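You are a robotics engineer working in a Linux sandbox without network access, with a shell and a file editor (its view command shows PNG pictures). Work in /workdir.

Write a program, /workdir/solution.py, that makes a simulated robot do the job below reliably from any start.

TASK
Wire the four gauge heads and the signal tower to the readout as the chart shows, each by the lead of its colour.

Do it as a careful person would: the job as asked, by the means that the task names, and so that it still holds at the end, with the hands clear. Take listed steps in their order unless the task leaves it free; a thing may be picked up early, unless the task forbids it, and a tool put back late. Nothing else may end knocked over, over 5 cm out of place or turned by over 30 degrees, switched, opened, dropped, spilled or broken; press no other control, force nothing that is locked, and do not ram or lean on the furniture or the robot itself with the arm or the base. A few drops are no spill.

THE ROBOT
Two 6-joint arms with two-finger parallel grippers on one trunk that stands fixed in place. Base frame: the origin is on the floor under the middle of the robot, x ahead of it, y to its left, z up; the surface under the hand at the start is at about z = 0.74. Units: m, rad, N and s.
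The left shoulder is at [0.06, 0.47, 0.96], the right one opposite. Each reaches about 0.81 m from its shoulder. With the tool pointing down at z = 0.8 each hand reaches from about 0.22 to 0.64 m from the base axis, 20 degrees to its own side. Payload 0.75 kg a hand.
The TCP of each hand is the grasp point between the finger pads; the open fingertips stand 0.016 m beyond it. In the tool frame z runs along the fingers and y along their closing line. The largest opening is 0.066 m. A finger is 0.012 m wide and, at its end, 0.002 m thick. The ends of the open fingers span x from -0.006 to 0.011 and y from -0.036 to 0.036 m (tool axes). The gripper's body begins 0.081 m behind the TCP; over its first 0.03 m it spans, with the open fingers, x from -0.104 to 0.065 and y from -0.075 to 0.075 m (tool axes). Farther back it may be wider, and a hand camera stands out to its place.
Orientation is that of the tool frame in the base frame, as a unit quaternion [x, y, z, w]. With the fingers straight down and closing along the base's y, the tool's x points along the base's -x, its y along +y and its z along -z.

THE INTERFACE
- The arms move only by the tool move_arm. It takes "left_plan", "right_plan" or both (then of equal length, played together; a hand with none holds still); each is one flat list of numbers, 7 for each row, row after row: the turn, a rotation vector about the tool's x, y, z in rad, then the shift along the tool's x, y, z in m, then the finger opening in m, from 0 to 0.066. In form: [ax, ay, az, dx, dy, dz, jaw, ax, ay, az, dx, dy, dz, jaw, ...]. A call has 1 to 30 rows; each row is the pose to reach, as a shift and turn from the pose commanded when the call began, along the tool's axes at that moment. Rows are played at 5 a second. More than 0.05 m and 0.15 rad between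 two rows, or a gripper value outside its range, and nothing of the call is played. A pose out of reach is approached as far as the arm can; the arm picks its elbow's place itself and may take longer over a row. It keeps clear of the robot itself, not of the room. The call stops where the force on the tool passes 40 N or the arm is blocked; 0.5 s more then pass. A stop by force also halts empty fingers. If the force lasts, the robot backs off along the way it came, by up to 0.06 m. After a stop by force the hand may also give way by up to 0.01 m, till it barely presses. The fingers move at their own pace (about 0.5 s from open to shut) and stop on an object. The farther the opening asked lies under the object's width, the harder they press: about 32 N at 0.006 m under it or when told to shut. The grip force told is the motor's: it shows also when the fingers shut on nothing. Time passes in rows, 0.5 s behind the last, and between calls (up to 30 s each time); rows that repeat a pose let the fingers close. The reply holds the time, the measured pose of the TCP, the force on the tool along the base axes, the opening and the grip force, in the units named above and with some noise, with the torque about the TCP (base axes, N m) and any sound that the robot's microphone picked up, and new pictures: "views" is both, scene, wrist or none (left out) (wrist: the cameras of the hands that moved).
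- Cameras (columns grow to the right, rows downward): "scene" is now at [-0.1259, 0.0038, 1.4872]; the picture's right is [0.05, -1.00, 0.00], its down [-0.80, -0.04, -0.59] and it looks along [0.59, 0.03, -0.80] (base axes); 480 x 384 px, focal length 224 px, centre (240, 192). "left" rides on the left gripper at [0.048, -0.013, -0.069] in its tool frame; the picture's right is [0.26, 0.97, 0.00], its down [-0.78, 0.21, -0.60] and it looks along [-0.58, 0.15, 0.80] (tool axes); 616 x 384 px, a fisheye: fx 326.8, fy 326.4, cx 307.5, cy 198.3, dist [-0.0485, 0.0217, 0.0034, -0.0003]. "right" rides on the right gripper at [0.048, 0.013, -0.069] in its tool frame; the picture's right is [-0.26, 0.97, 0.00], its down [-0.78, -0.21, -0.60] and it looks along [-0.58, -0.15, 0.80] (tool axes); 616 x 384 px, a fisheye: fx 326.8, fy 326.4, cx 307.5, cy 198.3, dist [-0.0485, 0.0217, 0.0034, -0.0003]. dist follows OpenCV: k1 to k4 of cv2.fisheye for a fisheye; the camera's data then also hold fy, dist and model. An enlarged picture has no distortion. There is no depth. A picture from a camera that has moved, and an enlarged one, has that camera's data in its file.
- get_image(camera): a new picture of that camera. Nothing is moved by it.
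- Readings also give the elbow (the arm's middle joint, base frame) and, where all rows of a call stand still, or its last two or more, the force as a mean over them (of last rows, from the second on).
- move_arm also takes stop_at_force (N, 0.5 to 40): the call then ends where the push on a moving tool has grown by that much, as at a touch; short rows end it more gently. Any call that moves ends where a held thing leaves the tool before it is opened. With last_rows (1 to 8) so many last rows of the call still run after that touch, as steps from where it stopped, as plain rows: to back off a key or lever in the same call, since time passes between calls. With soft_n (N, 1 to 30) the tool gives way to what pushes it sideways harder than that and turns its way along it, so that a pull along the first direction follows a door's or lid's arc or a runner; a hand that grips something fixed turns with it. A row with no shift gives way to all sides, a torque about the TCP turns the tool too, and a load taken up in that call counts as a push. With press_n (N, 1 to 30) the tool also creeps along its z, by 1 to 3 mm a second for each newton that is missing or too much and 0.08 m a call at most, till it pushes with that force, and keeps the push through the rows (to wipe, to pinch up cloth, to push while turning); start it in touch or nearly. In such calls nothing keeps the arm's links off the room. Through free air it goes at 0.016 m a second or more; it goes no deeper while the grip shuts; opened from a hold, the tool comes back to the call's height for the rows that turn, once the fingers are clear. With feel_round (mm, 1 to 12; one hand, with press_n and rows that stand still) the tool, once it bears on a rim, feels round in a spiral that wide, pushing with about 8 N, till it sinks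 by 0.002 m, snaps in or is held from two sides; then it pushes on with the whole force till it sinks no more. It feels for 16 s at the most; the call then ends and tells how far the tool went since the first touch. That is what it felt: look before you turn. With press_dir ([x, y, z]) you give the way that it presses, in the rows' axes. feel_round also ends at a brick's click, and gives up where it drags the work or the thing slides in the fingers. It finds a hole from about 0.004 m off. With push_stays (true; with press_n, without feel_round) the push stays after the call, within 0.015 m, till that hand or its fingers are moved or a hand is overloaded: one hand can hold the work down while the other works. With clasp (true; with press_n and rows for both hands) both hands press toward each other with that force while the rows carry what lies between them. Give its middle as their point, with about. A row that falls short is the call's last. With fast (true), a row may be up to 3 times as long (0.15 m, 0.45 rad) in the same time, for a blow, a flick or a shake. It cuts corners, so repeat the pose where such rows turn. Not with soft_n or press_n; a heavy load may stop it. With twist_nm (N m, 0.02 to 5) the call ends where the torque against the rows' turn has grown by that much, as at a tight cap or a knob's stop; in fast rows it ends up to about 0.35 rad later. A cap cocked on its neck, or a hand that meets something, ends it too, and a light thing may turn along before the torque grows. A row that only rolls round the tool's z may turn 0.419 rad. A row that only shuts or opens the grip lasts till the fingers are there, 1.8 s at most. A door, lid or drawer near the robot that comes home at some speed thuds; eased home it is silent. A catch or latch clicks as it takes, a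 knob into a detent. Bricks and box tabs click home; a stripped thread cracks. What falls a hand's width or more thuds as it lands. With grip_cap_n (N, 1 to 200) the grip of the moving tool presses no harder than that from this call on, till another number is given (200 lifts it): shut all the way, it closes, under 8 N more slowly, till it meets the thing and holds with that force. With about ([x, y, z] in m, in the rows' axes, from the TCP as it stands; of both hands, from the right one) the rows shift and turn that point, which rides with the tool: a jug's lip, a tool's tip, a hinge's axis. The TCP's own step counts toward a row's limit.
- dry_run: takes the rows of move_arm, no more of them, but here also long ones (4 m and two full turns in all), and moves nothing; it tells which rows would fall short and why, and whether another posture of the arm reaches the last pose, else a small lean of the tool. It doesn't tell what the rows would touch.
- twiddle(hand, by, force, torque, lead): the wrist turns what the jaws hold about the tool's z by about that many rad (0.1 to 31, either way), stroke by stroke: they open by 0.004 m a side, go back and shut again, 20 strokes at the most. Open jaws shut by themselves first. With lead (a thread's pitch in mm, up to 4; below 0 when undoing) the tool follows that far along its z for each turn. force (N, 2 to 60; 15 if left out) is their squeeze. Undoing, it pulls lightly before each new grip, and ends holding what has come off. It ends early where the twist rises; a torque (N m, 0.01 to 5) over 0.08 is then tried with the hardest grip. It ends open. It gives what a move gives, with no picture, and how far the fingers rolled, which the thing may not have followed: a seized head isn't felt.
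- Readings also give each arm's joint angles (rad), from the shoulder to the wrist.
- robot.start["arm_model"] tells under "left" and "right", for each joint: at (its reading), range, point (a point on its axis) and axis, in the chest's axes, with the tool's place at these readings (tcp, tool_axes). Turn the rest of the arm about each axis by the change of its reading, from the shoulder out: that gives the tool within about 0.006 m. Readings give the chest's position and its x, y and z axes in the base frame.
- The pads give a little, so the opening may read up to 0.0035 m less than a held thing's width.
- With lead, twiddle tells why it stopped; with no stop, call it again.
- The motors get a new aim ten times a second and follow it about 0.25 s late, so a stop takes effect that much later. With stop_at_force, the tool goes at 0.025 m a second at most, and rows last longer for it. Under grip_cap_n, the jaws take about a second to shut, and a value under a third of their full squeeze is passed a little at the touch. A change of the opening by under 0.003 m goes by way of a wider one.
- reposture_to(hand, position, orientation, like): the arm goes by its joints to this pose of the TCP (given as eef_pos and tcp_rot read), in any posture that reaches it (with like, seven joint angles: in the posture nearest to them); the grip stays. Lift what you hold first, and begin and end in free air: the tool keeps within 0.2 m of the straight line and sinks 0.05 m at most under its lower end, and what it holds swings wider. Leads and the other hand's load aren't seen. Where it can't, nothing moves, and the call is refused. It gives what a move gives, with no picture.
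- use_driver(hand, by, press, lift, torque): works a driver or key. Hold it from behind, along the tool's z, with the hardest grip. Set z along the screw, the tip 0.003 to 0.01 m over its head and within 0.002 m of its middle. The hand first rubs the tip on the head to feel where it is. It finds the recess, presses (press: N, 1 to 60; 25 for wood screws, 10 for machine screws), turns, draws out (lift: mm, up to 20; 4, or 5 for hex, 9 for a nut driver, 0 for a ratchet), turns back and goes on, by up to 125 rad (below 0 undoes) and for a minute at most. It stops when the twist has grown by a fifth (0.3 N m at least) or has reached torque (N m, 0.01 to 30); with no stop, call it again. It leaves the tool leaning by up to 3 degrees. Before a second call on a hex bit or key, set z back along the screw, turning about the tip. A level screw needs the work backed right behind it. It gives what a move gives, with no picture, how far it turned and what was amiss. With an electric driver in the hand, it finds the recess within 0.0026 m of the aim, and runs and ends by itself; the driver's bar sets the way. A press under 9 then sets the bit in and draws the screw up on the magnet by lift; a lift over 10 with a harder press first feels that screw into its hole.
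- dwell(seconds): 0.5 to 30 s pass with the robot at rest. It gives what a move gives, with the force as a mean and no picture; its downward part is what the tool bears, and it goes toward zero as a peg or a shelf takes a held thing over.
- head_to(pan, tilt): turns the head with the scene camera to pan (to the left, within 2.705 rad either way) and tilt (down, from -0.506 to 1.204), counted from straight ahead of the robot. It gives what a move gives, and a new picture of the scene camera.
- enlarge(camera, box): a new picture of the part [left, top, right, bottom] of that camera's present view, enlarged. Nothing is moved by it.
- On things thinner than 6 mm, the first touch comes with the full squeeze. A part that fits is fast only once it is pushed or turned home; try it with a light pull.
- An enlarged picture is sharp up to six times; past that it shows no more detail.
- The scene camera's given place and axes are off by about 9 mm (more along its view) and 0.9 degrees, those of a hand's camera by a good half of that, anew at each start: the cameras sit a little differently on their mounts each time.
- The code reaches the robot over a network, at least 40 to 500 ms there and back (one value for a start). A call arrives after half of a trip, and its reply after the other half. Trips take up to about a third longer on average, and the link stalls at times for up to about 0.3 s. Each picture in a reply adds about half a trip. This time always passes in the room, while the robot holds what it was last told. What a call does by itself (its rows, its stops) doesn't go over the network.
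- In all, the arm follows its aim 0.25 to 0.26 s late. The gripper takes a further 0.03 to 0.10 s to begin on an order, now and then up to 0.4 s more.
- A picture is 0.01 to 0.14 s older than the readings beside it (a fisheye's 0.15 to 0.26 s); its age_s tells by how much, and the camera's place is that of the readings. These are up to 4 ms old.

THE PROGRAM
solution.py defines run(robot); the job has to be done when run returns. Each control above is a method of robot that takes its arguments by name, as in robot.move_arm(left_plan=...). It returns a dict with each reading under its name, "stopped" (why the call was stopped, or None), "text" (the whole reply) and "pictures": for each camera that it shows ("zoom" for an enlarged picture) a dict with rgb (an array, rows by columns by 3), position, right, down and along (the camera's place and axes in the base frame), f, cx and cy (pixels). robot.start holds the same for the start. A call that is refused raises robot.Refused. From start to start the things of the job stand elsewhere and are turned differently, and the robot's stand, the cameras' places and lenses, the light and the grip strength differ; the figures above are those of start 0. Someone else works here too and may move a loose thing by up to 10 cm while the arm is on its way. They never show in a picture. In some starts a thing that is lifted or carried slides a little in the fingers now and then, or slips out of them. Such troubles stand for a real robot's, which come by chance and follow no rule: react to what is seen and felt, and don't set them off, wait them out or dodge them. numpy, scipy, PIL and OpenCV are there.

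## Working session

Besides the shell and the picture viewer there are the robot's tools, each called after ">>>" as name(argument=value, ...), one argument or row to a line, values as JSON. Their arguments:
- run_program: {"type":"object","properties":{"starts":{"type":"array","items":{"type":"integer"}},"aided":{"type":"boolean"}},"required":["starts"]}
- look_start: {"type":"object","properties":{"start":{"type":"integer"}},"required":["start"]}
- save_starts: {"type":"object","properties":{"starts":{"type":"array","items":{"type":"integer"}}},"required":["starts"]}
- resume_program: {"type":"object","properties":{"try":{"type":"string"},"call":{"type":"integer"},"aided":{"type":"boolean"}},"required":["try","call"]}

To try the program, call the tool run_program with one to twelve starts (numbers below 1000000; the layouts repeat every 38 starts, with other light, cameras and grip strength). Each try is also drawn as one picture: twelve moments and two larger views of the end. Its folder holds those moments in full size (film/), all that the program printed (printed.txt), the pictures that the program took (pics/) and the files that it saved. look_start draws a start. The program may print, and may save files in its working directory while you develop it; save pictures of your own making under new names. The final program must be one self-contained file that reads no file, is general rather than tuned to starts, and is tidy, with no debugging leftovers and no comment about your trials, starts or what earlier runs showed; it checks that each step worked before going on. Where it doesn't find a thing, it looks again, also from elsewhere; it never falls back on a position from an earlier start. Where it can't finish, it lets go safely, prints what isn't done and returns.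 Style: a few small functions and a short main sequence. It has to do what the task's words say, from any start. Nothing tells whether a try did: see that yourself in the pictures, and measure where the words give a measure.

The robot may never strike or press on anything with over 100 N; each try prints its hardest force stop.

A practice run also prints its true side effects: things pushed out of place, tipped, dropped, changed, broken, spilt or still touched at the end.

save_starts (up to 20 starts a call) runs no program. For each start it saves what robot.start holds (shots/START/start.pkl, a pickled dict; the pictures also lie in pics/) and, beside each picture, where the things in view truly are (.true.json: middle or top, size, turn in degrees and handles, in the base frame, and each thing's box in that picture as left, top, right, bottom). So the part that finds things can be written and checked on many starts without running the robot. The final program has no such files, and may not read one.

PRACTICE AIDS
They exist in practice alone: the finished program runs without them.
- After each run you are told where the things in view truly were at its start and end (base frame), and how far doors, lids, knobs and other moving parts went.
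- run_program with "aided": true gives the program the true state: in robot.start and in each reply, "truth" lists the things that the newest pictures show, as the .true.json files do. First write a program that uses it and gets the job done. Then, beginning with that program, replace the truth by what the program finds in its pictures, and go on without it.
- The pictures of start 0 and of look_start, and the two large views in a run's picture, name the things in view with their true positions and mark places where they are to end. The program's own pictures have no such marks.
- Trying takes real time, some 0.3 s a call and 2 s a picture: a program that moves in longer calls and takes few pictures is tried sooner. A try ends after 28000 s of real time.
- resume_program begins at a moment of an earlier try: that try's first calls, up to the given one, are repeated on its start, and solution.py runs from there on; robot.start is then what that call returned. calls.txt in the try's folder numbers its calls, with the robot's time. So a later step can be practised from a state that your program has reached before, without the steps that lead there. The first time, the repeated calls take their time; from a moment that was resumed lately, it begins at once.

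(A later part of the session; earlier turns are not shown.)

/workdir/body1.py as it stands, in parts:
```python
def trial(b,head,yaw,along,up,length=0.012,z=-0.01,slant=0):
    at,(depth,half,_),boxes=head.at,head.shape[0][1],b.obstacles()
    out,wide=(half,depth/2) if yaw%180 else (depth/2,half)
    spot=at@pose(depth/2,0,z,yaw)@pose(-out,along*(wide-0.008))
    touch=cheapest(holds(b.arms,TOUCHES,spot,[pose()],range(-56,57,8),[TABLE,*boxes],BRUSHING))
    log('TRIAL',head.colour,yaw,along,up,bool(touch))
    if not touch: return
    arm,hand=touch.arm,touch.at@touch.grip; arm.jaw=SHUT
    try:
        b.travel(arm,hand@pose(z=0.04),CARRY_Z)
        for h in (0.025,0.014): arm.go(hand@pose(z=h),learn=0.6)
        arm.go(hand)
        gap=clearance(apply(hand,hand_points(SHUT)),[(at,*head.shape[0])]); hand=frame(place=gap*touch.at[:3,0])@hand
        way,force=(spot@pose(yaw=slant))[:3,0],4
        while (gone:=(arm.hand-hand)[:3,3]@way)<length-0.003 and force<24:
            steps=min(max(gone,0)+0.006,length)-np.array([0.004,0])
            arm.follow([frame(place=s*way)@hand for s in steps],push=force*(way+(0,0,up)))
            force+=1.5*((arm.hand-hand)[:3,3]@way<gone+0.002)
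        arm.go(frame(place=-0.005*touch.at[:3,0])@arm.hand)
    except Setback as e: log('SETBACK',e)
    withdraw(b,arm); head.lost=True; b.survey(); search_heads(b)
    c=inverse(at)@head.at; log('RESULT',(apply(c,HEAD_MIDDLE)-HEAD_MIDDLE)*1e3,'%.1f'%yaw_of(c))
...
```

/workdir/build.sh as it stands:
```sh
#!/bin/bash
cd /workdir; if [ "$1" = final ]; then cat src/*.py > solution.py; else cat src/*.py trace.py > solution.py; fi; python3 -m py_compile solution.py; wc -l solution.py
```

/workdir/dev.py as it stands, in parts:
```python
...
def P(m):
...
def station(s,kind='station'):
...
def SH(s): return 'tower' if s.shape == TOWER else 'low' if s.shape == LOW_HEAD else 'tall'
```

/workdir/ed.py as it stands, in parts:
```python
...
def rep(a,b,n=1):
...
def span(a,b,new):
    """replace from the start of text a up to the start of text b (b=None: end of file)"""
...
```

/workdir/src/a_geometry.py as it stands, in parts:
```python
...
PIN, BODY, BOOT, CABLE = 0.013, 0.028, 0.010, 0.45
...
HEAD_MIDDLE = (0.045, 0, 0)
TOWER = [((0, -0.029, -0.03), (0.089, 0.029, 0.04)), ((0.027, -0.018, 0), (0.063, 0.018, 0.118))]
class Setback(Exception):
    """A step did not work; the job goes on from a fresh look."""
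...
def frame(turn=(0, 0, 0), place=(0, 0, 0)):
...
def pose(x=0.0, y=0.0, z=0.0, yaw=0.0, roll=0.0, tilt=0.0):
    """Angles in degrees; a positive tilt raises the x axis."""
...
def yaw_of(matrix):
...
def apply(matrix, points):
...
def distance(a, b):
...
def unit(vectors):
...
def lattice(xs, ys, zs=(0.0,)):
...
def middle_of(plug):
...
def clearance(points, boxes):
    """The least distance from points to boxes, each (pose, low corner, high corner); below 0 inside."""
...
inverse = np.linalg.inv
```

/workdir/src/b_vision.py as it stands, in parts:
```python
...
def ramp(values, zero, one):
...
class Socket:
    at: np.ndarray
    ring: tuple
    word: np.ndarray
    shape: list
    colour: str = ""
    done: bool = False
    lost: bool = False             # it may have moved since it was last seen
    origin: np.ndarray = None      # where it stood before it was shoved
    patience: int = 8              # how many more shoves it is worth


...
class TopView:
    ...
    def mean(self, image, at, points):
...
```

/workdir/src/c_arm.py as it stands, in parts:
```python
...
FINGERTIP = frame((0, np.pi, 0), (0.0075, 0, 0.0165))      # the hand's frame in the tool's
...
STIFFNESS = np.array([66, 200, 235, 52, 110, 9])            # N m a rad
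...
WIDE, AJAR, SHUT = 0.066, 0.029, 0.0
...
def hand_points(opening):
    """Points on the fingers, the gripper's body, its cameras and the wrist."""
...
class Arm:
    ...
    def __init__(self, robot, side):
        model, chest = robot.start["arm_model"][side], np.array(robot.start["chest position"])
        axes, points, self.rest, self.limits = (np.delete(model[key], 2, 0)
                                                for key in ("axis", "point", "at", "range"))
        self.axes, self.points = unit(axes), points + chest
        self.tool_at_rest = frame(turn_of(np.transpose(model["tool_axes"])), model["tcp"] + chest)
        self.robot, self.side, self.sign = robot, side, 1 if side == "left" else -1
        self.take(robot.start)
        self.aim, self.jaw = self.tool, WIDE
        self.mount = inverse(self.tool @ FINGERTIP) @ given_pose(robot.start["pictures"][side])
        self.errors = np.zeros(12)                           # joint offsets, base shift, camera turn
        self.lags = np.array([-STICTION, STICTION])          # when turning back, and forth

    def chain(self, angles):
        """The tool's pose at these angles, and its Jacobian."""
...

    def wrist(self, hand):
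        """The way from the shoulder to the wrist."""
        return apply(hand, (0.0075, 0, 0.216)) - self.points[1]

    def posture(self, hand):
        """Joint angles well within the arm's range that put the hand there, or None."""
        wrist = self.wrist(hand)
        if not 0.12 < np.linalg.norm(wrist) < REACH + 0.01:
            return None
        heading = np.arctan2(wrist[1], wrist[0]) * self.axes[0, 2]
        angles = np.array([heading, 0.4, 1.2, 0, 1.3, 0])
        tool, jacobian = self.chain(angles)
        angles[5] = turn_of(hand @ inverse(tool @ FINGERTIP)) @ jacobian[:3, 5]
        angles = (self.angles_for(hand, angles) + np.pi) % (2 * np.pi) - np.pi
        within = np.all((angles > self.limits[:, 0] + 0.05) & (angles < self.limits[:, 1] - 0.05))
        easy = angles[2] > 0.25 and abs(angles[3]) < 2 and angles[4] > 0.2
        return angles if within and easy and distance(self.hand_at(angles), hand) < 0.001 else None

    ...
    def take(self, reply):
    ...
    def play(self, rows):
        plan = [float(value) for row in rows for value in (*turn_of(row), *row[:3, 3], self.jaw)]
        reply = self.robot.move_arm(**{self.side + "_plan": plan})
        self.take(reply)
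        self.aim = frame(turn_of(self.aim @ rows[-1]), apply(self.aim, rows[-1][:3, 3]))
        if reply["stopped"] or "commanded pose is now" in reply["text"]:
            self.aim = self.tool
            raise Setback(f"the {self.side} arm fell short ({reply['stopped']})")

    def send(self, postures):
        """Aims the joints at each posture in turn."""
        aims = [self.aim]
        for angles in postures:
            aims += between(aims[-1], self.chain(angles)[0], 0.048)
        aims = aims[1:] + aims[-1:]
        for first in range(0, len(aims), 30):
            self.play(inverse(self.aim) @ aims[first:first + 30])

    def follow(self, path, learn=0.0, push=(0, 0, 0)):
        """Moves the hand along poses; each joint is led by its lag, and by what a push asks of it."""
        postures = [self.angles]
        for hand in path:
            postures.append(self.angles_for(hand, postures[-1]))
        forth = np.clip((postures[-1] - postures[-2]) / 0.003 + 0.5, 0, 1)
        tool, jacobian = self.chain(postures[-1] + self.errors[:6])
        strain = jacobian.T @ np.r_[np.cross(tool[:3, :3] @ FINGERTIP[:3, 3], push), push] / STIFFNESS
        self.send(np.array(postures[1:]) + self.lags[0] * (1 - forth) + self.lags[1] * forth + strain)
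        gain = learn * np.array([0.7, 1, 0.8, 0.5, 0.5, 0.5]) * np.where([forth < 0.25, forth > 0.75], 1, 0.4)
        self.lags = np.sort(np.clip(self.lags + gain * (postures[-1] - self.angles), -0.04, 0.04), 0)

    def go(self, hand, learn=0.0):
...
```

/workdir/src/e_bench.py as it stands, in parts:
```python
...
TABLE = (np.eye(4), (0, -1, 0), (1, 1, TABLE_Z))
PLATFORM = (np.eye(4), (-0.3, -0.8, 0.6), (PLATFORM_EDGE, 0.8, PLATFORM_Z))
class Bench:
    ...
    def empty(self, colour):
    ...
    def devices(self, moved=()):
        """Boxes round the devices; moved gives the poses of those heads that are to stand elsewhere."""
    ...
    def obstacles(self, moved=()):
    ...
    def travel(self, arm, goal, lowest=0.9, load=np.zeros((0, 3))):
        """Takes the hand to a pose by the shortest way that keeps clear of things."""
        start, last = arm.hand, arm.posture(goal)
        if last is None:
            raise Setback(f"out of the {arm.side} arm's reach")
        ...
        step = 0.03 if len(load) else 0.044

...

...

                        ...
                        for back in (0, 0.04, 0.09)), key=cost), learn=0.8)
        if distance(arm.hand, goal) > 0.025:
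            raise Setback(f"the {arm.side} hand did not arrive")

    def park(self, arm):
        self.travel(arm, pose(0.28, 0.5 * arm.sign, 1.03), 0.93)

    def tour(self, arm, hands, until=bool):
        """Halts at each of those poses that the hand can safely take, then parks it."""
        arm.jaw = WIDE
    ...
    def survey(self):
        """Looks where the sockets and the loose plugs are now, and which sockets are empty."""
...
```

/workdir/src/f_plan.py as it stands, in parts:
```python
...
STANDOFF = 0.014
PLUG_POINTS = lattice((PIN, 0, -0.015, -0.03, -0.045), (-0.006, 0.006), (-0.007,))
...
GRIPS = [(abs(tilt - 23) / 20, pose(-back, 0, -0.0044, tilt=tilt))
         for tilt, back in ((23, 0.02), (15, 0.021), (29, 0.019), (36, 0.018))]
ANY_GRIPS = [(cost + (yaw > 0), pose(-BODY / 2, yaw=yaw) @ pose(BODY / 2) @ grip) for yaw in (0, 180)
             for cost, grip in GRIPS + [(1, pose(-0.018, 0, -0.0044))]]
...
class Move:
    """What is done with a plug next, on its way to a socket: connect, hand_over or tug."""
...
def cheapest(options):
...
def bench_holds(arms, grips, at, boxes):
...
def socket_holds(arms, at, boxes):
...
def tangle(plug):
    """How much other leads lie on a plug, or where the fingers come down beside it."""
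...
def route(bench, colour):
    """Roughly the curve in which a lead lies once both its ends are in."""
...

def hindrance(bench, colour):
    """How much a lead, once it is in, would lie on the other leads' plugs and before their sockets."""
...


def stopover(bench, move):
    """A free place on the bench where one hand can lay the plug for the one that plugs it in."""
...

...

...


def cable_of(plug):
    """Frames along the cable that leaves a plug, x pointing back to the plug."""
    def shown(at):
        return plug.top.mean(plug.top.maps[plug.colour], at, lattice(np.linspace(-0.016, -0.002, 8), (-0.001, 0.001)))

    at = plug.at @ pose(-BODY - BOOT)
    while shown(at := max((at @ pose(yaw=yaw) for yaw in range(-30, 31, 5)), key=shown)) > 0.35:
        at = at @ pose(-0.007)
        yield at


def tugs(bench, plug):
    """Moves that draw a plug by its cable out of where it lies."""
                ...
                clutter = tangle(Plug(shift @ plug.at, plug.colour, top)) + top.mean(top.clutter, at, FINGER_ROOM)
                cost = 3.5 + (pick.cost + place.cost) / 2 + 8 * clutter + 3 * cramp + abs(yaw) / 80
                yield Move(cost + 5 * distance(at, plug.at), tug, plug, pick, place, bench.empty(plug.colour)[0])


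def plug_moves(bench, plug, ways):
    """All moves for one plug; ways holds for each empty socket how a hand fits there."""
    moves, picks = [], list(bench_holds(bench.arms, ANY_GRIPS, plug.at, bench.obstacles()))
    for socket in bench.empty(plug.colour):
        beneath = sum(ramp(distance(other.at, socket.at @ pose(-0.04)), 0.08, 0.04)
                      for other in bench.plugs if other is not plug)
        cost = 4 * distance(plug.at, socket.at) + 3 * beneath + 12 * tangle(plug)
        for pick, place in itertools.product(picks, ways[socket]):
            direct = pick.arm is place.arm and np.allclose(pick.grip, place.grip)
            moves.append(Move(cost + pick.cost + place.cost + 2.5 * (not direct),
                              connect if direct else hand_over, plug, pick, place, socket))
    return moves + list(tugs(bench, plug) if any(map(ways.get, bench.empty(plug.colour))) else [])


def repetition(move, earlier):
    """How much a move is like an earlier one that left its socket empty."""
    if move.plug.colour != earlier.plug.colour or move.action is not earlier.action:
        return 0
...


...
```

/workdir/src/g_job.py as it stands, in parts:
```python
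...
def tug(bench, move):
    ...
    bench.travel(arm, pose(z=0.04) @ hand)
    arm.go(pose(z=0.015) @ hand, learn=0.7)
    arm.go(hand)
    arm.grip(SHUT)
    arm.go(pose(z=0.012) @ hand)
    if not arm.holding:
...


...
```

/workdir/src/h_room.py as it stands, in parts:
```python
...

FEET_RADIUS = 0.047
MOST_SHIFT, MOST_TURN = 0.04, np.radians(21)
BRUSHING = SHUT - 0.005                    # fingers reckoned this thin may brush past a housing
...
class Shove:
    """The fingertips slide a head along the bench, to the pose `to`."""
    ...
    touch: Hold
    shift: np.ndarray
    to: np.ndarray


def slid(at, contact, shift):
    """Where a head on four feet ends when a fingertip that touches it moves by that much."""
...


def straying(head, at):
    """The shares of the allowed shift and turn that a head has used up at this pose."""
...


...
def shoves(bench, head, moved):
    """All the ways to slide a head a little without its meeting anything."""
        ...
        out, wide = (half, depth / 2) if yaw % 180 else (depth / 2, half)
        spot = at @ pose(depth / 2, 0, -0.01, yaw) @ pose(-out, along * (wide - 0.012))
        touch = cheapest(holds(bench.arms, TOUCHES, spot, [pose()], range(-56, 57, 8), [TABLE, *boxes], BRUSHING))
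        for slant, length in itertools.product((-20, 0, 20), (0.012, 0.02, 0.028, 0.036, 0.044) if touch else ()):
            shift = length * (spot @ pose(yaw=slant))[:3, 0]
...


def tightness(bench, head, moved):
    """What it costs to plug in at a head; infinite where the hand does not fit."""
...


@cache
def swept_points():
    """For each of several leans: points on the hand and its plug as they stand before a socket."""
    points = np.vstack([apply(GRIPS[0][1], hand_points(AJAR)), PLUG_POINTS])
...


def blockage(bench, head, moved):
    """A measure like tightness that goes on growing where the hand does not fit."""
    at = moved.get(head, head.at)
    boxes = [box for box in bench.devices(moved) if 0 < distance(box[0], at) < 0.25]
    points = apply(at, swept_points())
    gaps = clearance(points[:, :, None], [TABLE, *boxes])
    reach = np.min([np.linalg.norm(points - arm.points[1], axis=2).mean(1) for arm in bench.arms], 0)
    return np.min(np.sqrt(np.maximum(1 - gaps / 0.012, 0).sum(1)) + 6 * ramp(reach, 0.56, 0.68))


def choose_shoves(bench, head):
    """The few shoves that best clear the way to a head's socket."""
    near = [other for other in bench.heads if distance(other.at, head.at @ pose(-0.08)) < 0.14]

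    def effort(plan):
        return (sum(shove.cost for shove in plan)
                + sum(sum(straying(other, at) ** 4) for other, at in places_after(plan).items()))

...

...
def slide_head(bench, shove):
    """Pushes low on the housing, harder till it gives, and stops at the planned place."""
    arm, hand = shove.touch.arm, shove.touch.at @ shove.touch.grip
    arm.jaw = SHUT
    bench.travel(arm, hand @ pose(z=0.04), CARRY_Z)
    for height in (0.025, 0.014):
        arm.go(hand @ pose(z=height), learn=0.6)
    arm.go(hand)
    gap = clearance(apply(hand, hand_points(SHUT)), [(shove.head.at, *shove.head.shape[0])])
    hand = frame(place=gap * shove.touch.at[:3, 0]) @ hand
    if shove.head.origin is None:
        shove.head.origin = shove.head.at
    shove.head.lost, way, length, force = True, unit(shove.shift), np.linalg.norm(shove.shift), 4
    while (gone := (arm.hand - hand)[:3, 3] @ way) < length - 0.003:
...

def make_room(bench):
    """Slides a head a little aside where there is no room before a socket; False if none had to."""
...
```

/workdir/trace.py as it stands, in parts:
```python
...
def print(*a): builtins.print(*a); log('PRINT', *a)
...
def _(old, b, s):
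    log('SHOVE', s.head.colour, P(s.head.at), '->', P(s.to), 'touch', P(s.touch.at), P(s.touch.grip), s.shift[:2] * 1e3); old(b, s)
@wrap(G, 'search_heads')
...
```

```bash
cd /workdir && cat > e1.py <<'E'
from ed import *
rep('''        self.aim, self.jaw = self.tool, WIDE
''','''        self.aim, self.aim_known, self.jaw = self.tool, True, WIDE
''')
rep('''        if reply["stopped"] or "commanded pose is now" in reply["text"]:
            self.aim = self.tool
            raise Setback(f"the {self.side} arm fell short ({reply['stopped']})")
''','''        if reply["stopped"] or re.search("commanded pose is now|out of reach", reply["text"]):
            self.aim, self.aim_known = self.tool, False
            raise Setback(f"the {self.side} arm fell short ({reply['stopped'] or 'out of reach'})")

    def renew_aim(self):
        """In free air: commands the present pose outright, since rows count from the last command."""
        self.aim, self.aim_known = self.tool, True
        self.take(self.robot.reposture_to(
            hand=self.side, position=self.aim[:3, 3].tolist(), like=np.insert(self.angles, 2, 0).tolist(),
            orientation=Rotation.from_matrix(self.aim[:3, :3]).as_quat().tolist()))
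''')
rep('''        for angles in postures:
            aims +=''','''        for angles in np.clip(postures, self.limits[:, 0] + 0.05, self.limits[:, 1] - 0.02):
            aims +=''')
rep('''        tool, jacobian = self.chain(postures[-1] + self.errors[:6])
        strain = jacobian.T @ np.r_[np.cross(tool[:3, :3] @ FINGERTIP[:3, 3], push), push] / STIFFNESS
        self.send(np.array(postures[1:]) + self.lags[0] * (1 - forth) + self.lags[1] * forth + strain)
''','''        lead = self.lags[0] * (1 - forth) + self.lags[1] * forth + self.strain(postures[-1], push)
        self.send(np.array(postures[1:]) + lead)
''')
rep('''    def wrist(self, hand):''','''    def strain(self, angles, push):
        """How far each joint gives when the fingertips push with that force."""
        tool, jacobian = self.chain(angles + self.errors[:6])
        return jacobian.T @ np.r_[np.cross(tool[:3, :3] @ FINGERTIP[:3, 3], push), push] / STIFFNESS

    def wrist(self, hand):''')
rep('''within = np.all((angles > self.limits[:, 0] + 0.05) & (angles < self.limits[:, 1] - 0.05))
        easy = angles[2] > 0.25 and abs(angles[3]) < 2 and angles[4] > 0.2''','''within = np.all((angles > self.limits[:, 0] + 0.05) & (angles < self.limits[:, 1] - 0.05))
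        easy = angles[2] > 0.25 and abs(angles[3]) < 2 and angles[4] > 0.2 and abs(angles[5]) < 2.9''')
rep('''        if distance(arm.hand, goal) > 0.025:''','''        if distance(arm.hand, goal) > (0.025 if arm.aim_known else 0.1):''')
rep('''pose(0.28, 0.5 * arm.sign, 1.03), 0.93)
''','''pose(0.28, 0.5 * arm.sign, 1.03), 0.93)
        if not arm.aim_known:
            arm.renew_aim()
''')
rep('''    patience: int = 8              # how many more shoves it is worth
''','''    heft: float = 1.0              # how much harder than is usual for its kind it slides
    patience: int = 8              # how many more shoves it is worth
''')
rep('''FEET_RADIUS = 0.047
''','''MOST_STRAIN = 0.102                        # rad; a joint that gives more counts as blocked
''')
rep('''    shift: np.ndarray
    to: np.ndarray
''','''    shift: np.ndarray
    force: float
    to: np.ndarray
''')
span('def slid(','def straying','''def slid(head, at, contact, shift):
    """The force with which a fingertip slides a head along shift, and where the head ends."""
    drag, radius = (15, 0.033) if head.shape == TOWER else (22, 0.039)
    contact, shares = apply(inverse(at), contact), []
    for _ in range(4):
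        middle = apply(at, HEAD_MIDDLE)
        lever = np.cross(apply(at, contact) - middle, unit(shift))[2] / radius
        shares.append(1 / (1 + lever ** 2))
        slide = shares[-1] * shift / 4
        at = frame((0, 0, np.linalg.norm(slide) * lever / radius), middle + slide) @ frame(place=-middle) @ at
    return head.heft * drag * np.sqrt(max(shares)), at


def first_contact(hand, box):
    """Where the shut fingers meet a box when moved toward it, and how far off it they are."""
    points = apply(hand, hand_points(SHUT))
    gaps = clearance(points[:, None], [box])
    return np.average(points, 0, np.exp((gaps.min() - gaps) / 0.002)), gaps.min()


''')
span('''        for slant, length in itertools.product((-20''','def tightness','''        if not touch:
            continue
        hand, arm = touch.at @ touch.grip, touch.arm
        contact, angles = first_contact(hand, (at, *head.shape[0]))[0], arm.posture(hand)
        for slant, length in itertools.product((-20, 0, 20), (0.012, 0.02, 0.028, 0.036, 0.044)):
            shift = length * (spot @ pose(yaw=slant))[:3, 0]
            (force, to), end = slid(head, at, contact, shift), frame(place=shift) @ hand
            if (straying(head, to).max() < 1 and clearance(apply(to, footprint), others) > 0.004
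                    and np.abs(arm.strain(angles, force * unit(shift))).max() < MOST_STRAIN
                    and clearance(apply(end, hand_points(BRUSHING)), others) > 0 and arm.posture(end) is not None):
                crowding = 2 * ramp(clearance(apply(to, footprint), plugs), 0.04, 0.02)
                yield Shove(0.4 + touch.cost / 3 + (slant / 50) ** 2 + crowding, head, touch, shift, force, to)


''')
rep("along * (wide - 0.012))","along * (wide - 0.01))")
span('''    gap = clearance(apply(hand, hand_points(SHUT))''','def make_room','''    hand = frame(place=first_contact(hand, (head.at, *head.shape[0]))[1] * shove.touch.at[:3, 0]) @ hand
    head.origin, head.lost = head.at if head.origin is None else head.origin, True
    way, length, force = unit(shove.shift), np.linalg.norm(shove.shift), 2
    harder = min(2, 0.008 / np.abs(arm.strain(arm.angles, way)).max())
    try:
        while (gone := (arm.hand - hand)[:3, 3] @ way) < length - 0.003:
            if np.linalg.norm(arm.force) > 33 or force > 30:
                raise Setback("a head in the way does not give")
            steps = min(max(gone, 0) + 0.005, length) - np.array([0.004, 0])
            arm.follow([frame(place=step * way) @ hand for step in steps], push=force * way)
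            force += harder * ((arm.hand - hand)[:3, 3] @ way < gone + 0.002)
    except Setback:
        head.heft *= 1.2
        raise
    head.at = shove.to
    arm.go(frame(place=-0.005 * shove.touch.at[:3, 0]) @ arm.hand)


''')
rep('''    arm, hand = shove.touch.arm, shove.touch.at @ shove.touch.grip
''','''    arm, hand, head = shove.touch.arm, shove.touch.at @ shove.touch.grip, shove.head
''')
rep("s.shift[:2] * 1e3); old(b, s)","s.shift[:2] * 1e3, '%.0f N' % s.force); old(b, s)")
E
python3 e1.py; cat t11.py; time python3 t11.py 3 8 10 11 16 18
```

```text
from dev import *
def fp(im,at,lo,hi,col,o):
    c=apply(at,[(lo[0],lo[1],0),(hi[0],lo[1],0),(hi[0],hi[1],0),(lo[0],hi[1],0)]); cv2.polylines(im,[px(c,o)],True,col,1,cv2.LINE_AA)
def px(c,o): return (np.c_[o[1]-c[:,1],o[0]-c[:,0]]*1000+(190,150)).astype('i4')
ims=[]
for s in map(int,sys.argv[1:]):
    b,v=station(s,'survey'); b.heads=[h for h in b.heads if h.at[1,3]<.7]; b.survey()
    for h in b.heads:
        c=tightness(b,h,{})
        if c<1.5: continue
        t=time.time(); plan=choose_shoves(b,h); mv=[(x.head,x.to) for x in plan]; hd=cheapest(socket_holds(b.arms,dict(mv).get(h,h.at),b.obstacles(mv)))
        print(s,h.colour,'%.1f ->'%c,hd and '%.1f roll %d %s'%(hd.cost,hd.roll,P(hd.grip)[-4:]),'%.0fs'%(time.time()-t),*['\n    %s c%.1f tc%.1f roll%d grip%s shift %s stray %s'%(x.head.colour,x.cost,x.touch.cost,x.touch.roll,P(x.touch.grip),(x.shift[:2]*1e3).round(),(straying(x.head,x.to)*(40,21)).round()) for x in plan])
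        im=np.full((380,380,3),255,'u1'); o=h.at[:3,3]
        for x in b.heads: fp(im,x.at,*x.shape[0],(150,150,150),o)
        fp(im,b.readout,*READOUT_SHAPE,(150,150,150),o)
        for p in b.plugs: fp(im,p.at,*PLUG_SHAPE,(0,0,0),o)
        for x in plan:
            fp(im,x.to,*x.head.shape[0],(255,0,0),o); c=x.touch.at[:3,3]; cv2.arrowedLine(im,*map(tuple,px(np.array([c,c+x.shift]),o).tolist()),(0,0,255),2)
            cv2.line(im,*map(tuple,px(apply(x.touch.at@x.touch.grip,[(0,0,0),(0,0,.1)]),o).tolist()),(0,150,255),1)
        if hd: fp(im,levelled(hd.at),(-.065,-.007),(0,.007),(0,150,0),o)
        cv2.putText(im,str(s),(5,25),0,.8,(0,0,0),2); ims.append(im)
while len(ims)%4: ims.append(ims[0]*0)
cv2.imwrite('tmp/m.png',np.vstack([np.hstack(ims[k:k+4]) for k in range(0,len(ims),4)]))
3 black inf -> 0.4 roll 16 t29) 9s 
    black c0.8 tc0.7 roll32 grip(-9 -4 -0 y90 r-35 t0) shift [19.  6.] stray [ 8. 17.] 
    red c0.7 tc0.3 roll0 grip(-9 4 -0 y-90 r35 t0) shift [ 9. 26.] stray [10. 19.]
8 blue 3.7 -> 0.2 roll -24 t23) 4s 
    blue c0.7 tc0.5 roll-16 grip(-9 -4 -0 y90 r-20 t-0) shift [28.  3.] stray [21. 17.]
10 black inf -> 1.0 roll 48 t23) 12s 
    black c0.9 tc1.2 roll48 grip(-9 4 -0 y-90 r20 t-0) shift [36.  4.] stray [34. 14.]
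11 black inf -> 0.4 roll 24 t23) 3s 
    black c0.8 tc0.7 roll32 grip(-9 4 -0 y-90 r20 t-0) shift [19. -6.] stray [ 9. 17.]
16 black 1.8 -> 0.2 roll 24 t23) 4s 
    black c0.5 tc0.3 roll0 grip(-9 4 -0 y-90 r35 t0) shift [ 1. 12.] stray [ 5. 10.]
18 black inf -> 0.3 roll 24 t23) 11s 
    red c0.7 tc0.3 roll0 grip(-9 4 -0 y-90 r35 t0) shift [11. 26.] stray [10. 19.] 
    black c0.9 tc0.9 roll40 grip(-9 4 -0 y-90 r20 t-0) shift [18. -8.] stray [ 9. 17.]
real	1m5.236s
user	1m5.000s
sys	0m0.670s
```

```bash
cd /workdir && cp tmp/m.png tmp/m1.png; time python3 t11.py 19 20 21 22 26; python3 -c "
import cv2,numpy as np
a,b=cv2.imread('tmp/m1.png'),cv2.imread('tmp/m.png')
t=[x[r:r+380,c:c+380] for x in (a,b) for r in range(0,len(x),380) for c in range(0,1520,380)]
t=[x for x in t if x.any()]
while len(t)%4: t.append(t[0]*0)
cv2.imwrite('tmp/m.png',np.vstack([np.hstack(t[k:k+4]) for k in range(0,len(t),4)]))"
```

```text
Traceback (most recent call last):
  File "/workdir/t11.py", line 7, in <module>
    b,v=station(s,'survey'); b.heads=[h for h in b.heads if h.at[1,3]<.7]; b.survey()
        ~~~~~~~^^^^^^^^^^^^
  File "/workdir/dev.py", line 27, in station
    return bench_at(fs[-1])
                    ~~^^^^
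IndexError: list index out of range

real	0m0.458s
user	0m0.573s
sys	0m0.044s
```

View /workdir/tmp/m.png

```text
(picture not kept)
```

```bash
cd /workdir; time python3 t11.py 20 21 22 26
```

```text
20 black inf -> 1.0 roll 48 t23) 32s 
    red c1.6 tc3.1 roll-48 grip(-9 4 0 y-90 r0 t-0) shift [-26.   9.] stray [17. 20.] 
    black c1.4 tc3.1 roll56 grip(-9 -4 -0 y90 r-10 t-0) shift [28.  0.] stray [20. 21.]
21 black inf -> 1.0 roll 48 t23) 39s 
    red c1.4 tc2.4 roll-48 grip(-9 4 -0 y-90 r10 t-0) shift [-33.  14.] stray [32. 16.] 
    black c1.1 tc1.8 roll56 grip(-9 -4 -0 y90 r-10 t-0) shift [35.  7.] stray [31. 21.] 
    red c0.7 tc0.3 roll0 grip(-9 4 -0 y-90 r35 t0) shift [18. 22.] stray [31.  3.]
22 black inf -> 0.4 roll 32 t23) 12s 
    black c1.1 tc1.7 roll56 grip(-9 -4 -0 y90 r-10 t-0) shift [32. 15.] stray [31. 21.] 
    red c0.8 tc0.6 roll-24 grip(-9 -4 -0 y90 r-20 t-0) shift [-26.  10.] stray [28.  5.]
26 black inf -> None 41s
real	2m16.518s
user	2m16.491s
sys	0m0.426s
```

View /workdir/tmp/m.png

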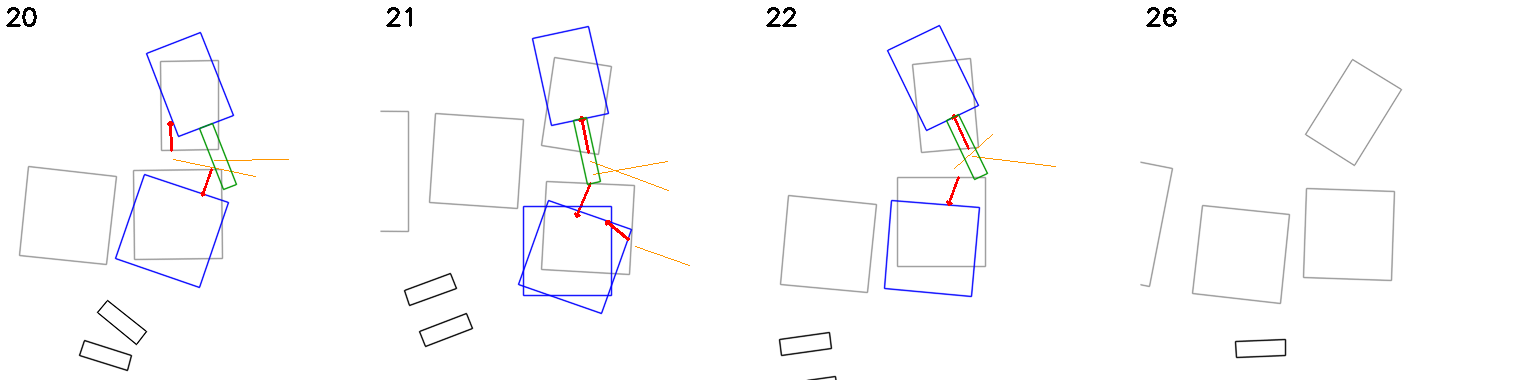

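```bash
cd /workdir && cat > t15.py <<'E'
from dev import *
b,v=station(26,'survey'); b.survey(); H={h.colour:h for h in b.heads}
for h in b.heads: print(h.colour,P(h.at),SH(h))
T,F=H['black'],H['red']
def mv(h,dx,dy,t):
    m=apply(h.at,HEAD_MIDDLE); return frame((0,0,np.radians(t)),m+(dx,dy,0))@frame(place=-m)@h.at
print('free',[(t,[(x.arm.side,x.roll,P(x.grip)[-4:]) for x in socket_holds(b.arms,mv(T,0,0,t),[PLATFORM])]) for t in (-20,0,20)])
a=b.arms[1]
for t in (-20,0,20):
  print(t,[(r) for r in range(-48,49,8) if all(a.posture(mv(T,0,0,t)@pose(x,roll=r)@GRIPS[0][1]) is not None for x in (-.004,-.027))])
R=[]
for f in ((0,0,0),(-.038,0,0),(-.03,-.022,0),(-.03,.022,0),(-.035,0,-20),(-.035,0,20)):
  for t in itertools.product((0,.035),(0,),(-20,0,20)).__iter__().__class__ and [(dx,dy,t) for dx,dy in ((0,0),(.038,0),(0,.038),(0,-.038),(.027,.027),(.027,-.027)) for t in (-20,0,20)]:
    m={T:mv(T,*t),F:mv(F,*f)}; R.append((tightness(b,T,m),blockage(b,T,m),f,t))
for r in sorted(R)[:22]: print('%.1f %.1f'%r[:2],*r[2:])
print()
for r in sorted(R,key=lambda r:r[1])[:10]: print('%.1f %.1f'%r[:2],*r[2:])
for h in (T,F):
  S=list(shoves(b,h,{})); print(h.colour,len(S),sorted({(round(yaw_of(inverse(h.at)@s.touch.at)),round((inverse(s.touch.at@pose(roll=-s.touch.roll))@h.at@pose(.045))[1,3]*1e3)) for s in S}))
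E
python3 t15.py
```

```text
blue (487 371 770 y14 r0 t-0) tall
yellow (493 228 770 y16 r0 t-0) low
green (480 -191 770 y-6 r0 t-0) low
black (628 -285 770 y-32 r0 t-0) tower
red (499 -302 770 y-2 r0 t-0) tall
free [(-20, [('right', 0, 't23)'), ('right', 0, 't15)'), ('right', 0, 't29)'), ('right', 0, 't36)')]), (0, [('right', 0, 't23)'), ('right', 0, 't15)'), ('right', 0, 't29)'), ('right', 0, 't36)')]), (20, [('right', 0, 't23)'), ('right', 0, 't15)'), ('right', 0, 't29)'), ('right', 0, 't36)')])]
-20 [0, 8, 16, 24, 32]
0 [-16, -8, 0, 8, 16, 24]
20 [-32, -24, -16, -8, 0, 8, 16, 24, 32, 40, 48]
0.8 4.6 (-0.03, -0.022, 0) (0.038, 0, -20)
0.9 4.6 (-0.035, 0, -20) (0.038, 0, -20)
1.1 4.6 (-0.035, 0, 20) (0.038, 0, -20)
1.4 4.6 (-0.038, 0, 0) (0.038, 0, -20)
2.0 3.8 (-0.03, -0.022, 0) (0.027, -0.027, -20)
2.5 4.3 (-0.03, -0.022, 0) (0.038, 0, 0)
2.8 4.8 (-0.03, -0.022, 0) (0.038, 0, 20)
3.3 1.9 (-0.03, 0.022, 0) (0.027, -0.027, 20)
inf 2.8 (-0.03, 0.022, 0) (0, -0.038, 20)
inf 3.5 (-0.035, 0, 20) (0.027, -0.027, 20)
inf 3.5 (-0.038, 0, 0) (0.027, -0.027, 20)
inf 3.8 (-0.038, 0, 0) (0.027, -0.027, -20)
inf 3.9 (-0.03, 0.022, 0) (0.038, 0, 20)
inf 3.9 (-0.035, 0, -20) (0.027, -0.027, -20)
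inf 3.9 (-0.035, 0, 20) (0.027, -0.027, -20)
inf 3.9 (-0.038, 0, 0) (0, -0.038, 20)
inf 4.0 (-0.03, -0.022, 0) (0, -0.038, -20)
inf 4.0 (-0.038, 0, 0) (0, -0.038, -20)
inf 4.1 (-0.035, 0, -20) (0.027, -0.027, 20)
inf 4.1 (-0.035, 0, -20) (0, -0.038, -20)
inf 4.2 (-0.035, 0, 20) (0, -0.038, -20)
inf 4.2 (-0.03, 0.022, 0) (0, -0.038, -20)

3.3 1.9 (-0.03, 0.022, 0) (0.027, -0.027, 20)
inf 2.8 (-0.03, 0.022, 0) (0, -0.038, 20)
inf 3.5 (-0.035, 0, 20) (0.027, -0.027, 20)
inf 3.5 (-0.038, 0, 0) (0.027, -0.027, 20)
2.0 3.8 (-0.03, -0.022, 0) (0.027, -0.027, -20)
inf 3.8 (-0.038, 0, 0) (0.027, -0.027, -20)
inf 3.9 (-0.03, 0.022, 0) (0.038, 0, 20)
inf 3.9 (-0.035, 0, -20) (0.027, -0.027, -20)
inf 3.9 (-0.035, 0, 20) (0.027, -0.027, -20)
inf 3.9 (-0.038, 0, 0) (0, -0.038, 20)
black 27 [(90, -35), (90, -18), (90, -1), (90, 17), (90, 34), (180, -19)]
red 52 [(0, -34), (0, -17), (0, 0), (0, 17), (0, 34), (90, -35), (90, 34), (180, -34), (180, -17), (180, 0)]
```

```bash
cd /workdir && cat > e2.py <<'E'
from ed import *
rep("MOST_SHIFT, MOST_TURN = 0.04, np.radians(21)","MOST_SHIFT, MOST_TURN = 0.043, np.radians(24)")
rep("sum(sum(straying(other, at) ** 4) for","2 * sum(sum(straying(other, at) ** 6) for")
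span('@cache\ndef swept_points','def choose_shoves','''def blockage(bench, head, moved):
    """A measure like tightness that goes on growing where the hand does not fit."""
    at, grip = moved.get(head, head.at), GRIPS[0][1]
    boxes = [box for box in bench.devices(moved) if 0 < distance(box[0], at) < 0.25]
    leans = [at @ frame((roll, 0, 0), (-PIN - STANDOFF, 0, 0)) for roll in np.radians(range(-48, 49, 12))]
    points = np.vstack([apply(grip, hand_points(AJAR)), PLUG_POINTS])
    gaps = clearance(np.array([apply(lean, points) for lean in leans])[:, :, None], [TABLE, *boxes])
    costs = np.sqrt(np.maximum(1 - gaps / 0.012, 0).sum(1))
    home = frame(place=(PIN + STANDOFF, 0, 0)) @ grip
    return next((costs[k] for k in np.argsort(costs)
                 if any(arm.posture(leans[k] @ home) is not None for arm in bench.arms)), np.inf)


''')
rep('''    for _ in range(4):
        longer''','''    for _ in range(6):
        longer''')
# order, tugs
span('def hindrance','def stopover','''def underfoot(socket, plugs, reach):
    """How many of these plugs lie where a lead that leaves the socket comes down."""
    return sum(ramp(distance(plug.at, socket.at @ pose(-0.04)), reach, reach / 2) for plug in plugs)


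def hindrance(bench, colour):
    """How much a lead, once it is in, would lie on the other leads' plugs and before their sockets."""
    curve, others = route(bench, colour), [plug for plug in bench.plugs if plug.colour != colour]
    plugs = [cv2.pointPolygonTest(curve, middle_of(plug.at)[:2], True) for plug in others]
    sockets = [cv2.pointPolygonTest(curve, apply(socket.at, (-0.03, 0, 0))[:2], True)
               for socket in bench.sockets if socket.colour != colour and not socket.done]
    tautness = np.linalg.norm(curve[0] - curve[-1]) / CABLE
    return (tautness * (ramp(np.array(plugs), -0.08, -0.01).sum() + ramp(np.abs(sockets), 0.04, 0.02).sum())
            + sum(underfoot(socket, others, 0.12) for socket in bench.empty(colour)))


''')
span('def cable_of','def tugs','''def cable_of(plug):
    """Frames along the cable that leaves a plug, x pointing back to the plug."""
    def shown(at):
        return plug.top.mean(plug.top.maps[plug.colour], at, lattice(np.linspace(-0.024, -0.002, 12), (-0.001, 0.001)))

    at = plug.at @ pose(-BODY - BOOT)
    while shown(at := max((at @ pose(yaw=yaw) for yaw in range(-30, 31, 5)), key=shown)) > 0.15:
        at = at @ pose(-0.007)
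        yield at


''')
rep('''                cost = 3.5 + (pick.cost''','''                clutter += 0.5 * ramp(top.mean(top.maps[plug.colour], at, lattice((-0.02, -0.014), (0,))), 0.6, 0.2)
                cost = 3.5 + (pick.cost''')
span('def plug_moves','def repetition','''def plug_moves(bench, plug, ways):
    """All moves for one plug; ways holds for each empty socket how a hand fits there."""
    picks = list(bench_holds(bench.arms, ANY_GRIPS, plug.at, bench.obstacles()))
    others = [other for other in bench.plugs if other is not plug]
    costs = {socket: 4 * distance(plug.at, socket.at) + 3 * underfoot(socket, others, 0.08)
             for socket in ways if ways[socket]}
    for socket, cost in costs.items():
        for pick, place in itertools.product(picks, ways[socket]):
            direct = pick.arm is place.arm and np.allclose(pick.grip, place.grip)
            yield Move(cost + 12 * tangle(plug) + pick.cost + place.cost + 2.5 * (not direct),
                       connect if direct else hand_over, plug, pick, place, socket)
    for move in tugs(bench, plug) if costs else ():
        move.cost += min(cost + cheapest(ways[socket]).cost for socket, cost in costs.items())
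        yield move


''')
rep('''    arm.go(pose(z=0.015) @ hand, learn=0.7)
    arm.go(hand)
    arm.grip(SHUT)
''','''    for height in (0.025, 0.014):
        arm.go(pose(z=height) @ hand, learn=0.7)
    for height in np.arange(0.007, -0.004, -0.002):
        arm.follow([pose(z=height + 0.002) @ hand, pose(z=height) @ hand])
        if arm.force[2] > 5:
            break
    arm.grip(SHUT)
''')
E
python3 e2.py; cat t7.py; (time python3 t11.py 26 20) & python3 t7.py 020_5:38 020_5:63 020_1:18 020_6:39 1 2 4 6 7 9 12 13 14 15 17; wait
```

```text
from dev import *
for a in sys.argv[1:]:
    b,v=station(int(a),'survey') if a.isdigit() else bench_at(glob.glob('runs/%s/v%03d_*.pkl'%(a.split(':')[0].replace('_','_start'),int(a.split(':')[1])))[0])
    b.survey(); t=time.time(); o=lead_order(b)
    print(a,' '.join('%s(%.1f,%s)'%(c[:3],hindrance(b,c),'/'.join('%.2f'%tangle(p) for p in b.loose(c)).replace('0.00','0')) for c in o),'\n   ',M(choose_move(b,o[0],[])),'%.1fs'%(time.time()-t))
020_5:38 bla(2.5,0/0) red(3.9,0.03/0.11) gre(4.1,0/0) 
    right black (420 -182 747 y100 r0 t-0) (-20 0 -4 y-0 r0 t23) connect 0.5 (487 -79 770 y3 r0 t-0) 1.2s
020_5:63 bla(0.8,0.21) red(0.6,0.03/0.11) 
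    right black (399 -246 742 y18 r-8 t-0) (-20 0 -4 y-0 r0 t23) tug 5.0 (313 -273 747 y18 r0 t-0) 1.0s
020_1:18 bla(1.1,0/0) blu(2.2,0/0) gre(2.7,0/0) red(3.9,0.09/0.43) 
    right black (458 -105 747 y77 r-8 t-0) (-20 0 -4 y-0 r0 t23) connect 0.6 (558 -32 770 y4 r0 t-0) 1.5s
26 black inf -> None 70s
20 black inf -> 1.0 roll 48 t23) 39s 
    red c1.6 tc3.1 roll-48 grip(-9 4 0 y-90 r0 t-0) shift [-26.   9.] stray [16. 17.] 
    black c0.9 tc1.5 roll48 grip(-9 -4 -0 y90 r-20 t-0) shift [28.  0.] stray [17. 19.]Traceback (most recent call last):
  File "/workdir/t7.py", line 3, in <module>
    b,v=station(int(a),'survey') if a.isdigit() else bench_at(glob.glob('runs/%s/v%03d_*.pkl'%(a.split(':')[0].replace('_','_start'),int(a.split(':')[1])))[0])
                                                     ~~~~~~~~^^^^^^^^^^^^^^^^^^^^^^^^^^^^^^^^^^^^^^^^^^^^^^^^^^^^^^^^^^^^^^^^^^^^^^^^^^^^^^^^^^^^^^^^^^^^^^^^^^
  File "/workdir/dev.py", line 11, in bench_at
    v,st=load(f)
    ^^^^
ValueError: too many values to unpack (expected 2)

real	1m57.194s
user	1m56.831s
sys	0m0.243s
```

```bash
cd /workdir; python3 t7.py 1 2 3 4 6 7 9 10 11 12 13 14 15 17 18 20 21 22 | grep -v '^   '; ./build.sh; timeout 400 python3 mock.py runs/015_start4 70 2>&1 | tail -5
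```

```text
1 bla(1.1,0/0) yel(2.3,0/0.03) gre(2.7,0/0) red(3.9,0.09/0.08) blu(4.7,0/0) 
2 bla(0.1,0/0) yel(3.0,0.03/0.09) blu(2.9,0.02) gre(2.8,0.04/0.31) red(3.4,0.09/0.14) 
3 bla(0.9,0/0) yel(0.9,0/0) gre(3.0,0.06/0) blu(3.2,0/0) red(3.1,0.17/0.17) 
4 bla(1.6,0/0.01) red(2.4,0.01/0.01) yel(2.5,0/0) gre(2.6,0/0) blu(4.2,0/0) 
6 yel(1.6,0/0) bla(2.3,0.12/0.07) gre(4.6,0/0) blu(5.4,0.01/0.13) red(4.3,0.40/0.56) 
7 bla(2.1,0/0) gre(2.4,0.03/0) yel(2.7,0.01/0.01) red(4.0,0.01/0.03) blu(5.4,0.01/0) 
9 yel(1.9,0/0) bla(2.5,0/0) gre(3.6,0/0) red(4.5,0.01/0.01) blu(5.3,0/0) 
10 bla(1.4,0.01/0) gre(2.7,0/0) red(3.1,0.05/0.02) yel(3.3,0.02/0.10) blu(4.6,0.02/0) 
11 bla(1.6,0/0) gre(2.0,0/0) yel(3.1,0.01/0.02) blu(3.7,0/0) red(4.4,0.05/0.06) 
12 yel(0.7,0/0) gre(1.1,0/0) bla(1.3,0/0) blu(3.0,0.01/0.02) red(4.4,0.01/0.01) 
13 yel(0.6,0.01/0.03) bla(1.6,0.09/0.13) blu(3.3,0.01/0) gre(3.5,0.06/0.06) red(5.0,0.01/0.02) 
14 bla(0.7,0/0.03) yel(1.6,0.02/0.01) red(3.5,0.01/0.01) gre(3.5,0.07/0.01) blu(4.0,0.04/0) 
15 bla(0.9,0.02/0.45) yel(2.2,0.02/0.06) gre(4.1,0.01/0.01) blu(5.3,0/0) red(5.3,0.01/0) 
17 bla(1.6,0/0) yel(1.4,0.12/0.20) red(3.5,0.01/0.04) gre(3.0,0/0.47) blu(4.3,0/0) 
18 bla(0.7,0/0) yel(2.5,0/0) gre(2.9,0/0) red(3.7,0.02/0.01) blu(5.6,0/0) 
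20 bla(0.6,0/0) yel(2.1,0/0) gre(2.6,0.10/0) red(4.5,0.01/0.03) blu(4.7,0/0) 
21 bla(0.7,0/0.13) yel(1.6,0.01/0.01) gre(2.3,0/0) red(3.7,0.16/0.16) blu(4.6,0.01/0) 
22 bla(1.1,0/0) yel(2.4,0/0.03) gre(2.7,0.11/0) red(4.6,0.03/0.01) blu(5.7,0.02/0) 
1684 solution.py
Not done: the red lead is plugged in at 1 of its 2 ends.
Not done: the yellow lead is plugged in at 0 of its 2 ends.
Not done: the blue lead is plugged in at 0 of its 2 ends.
123 760
```

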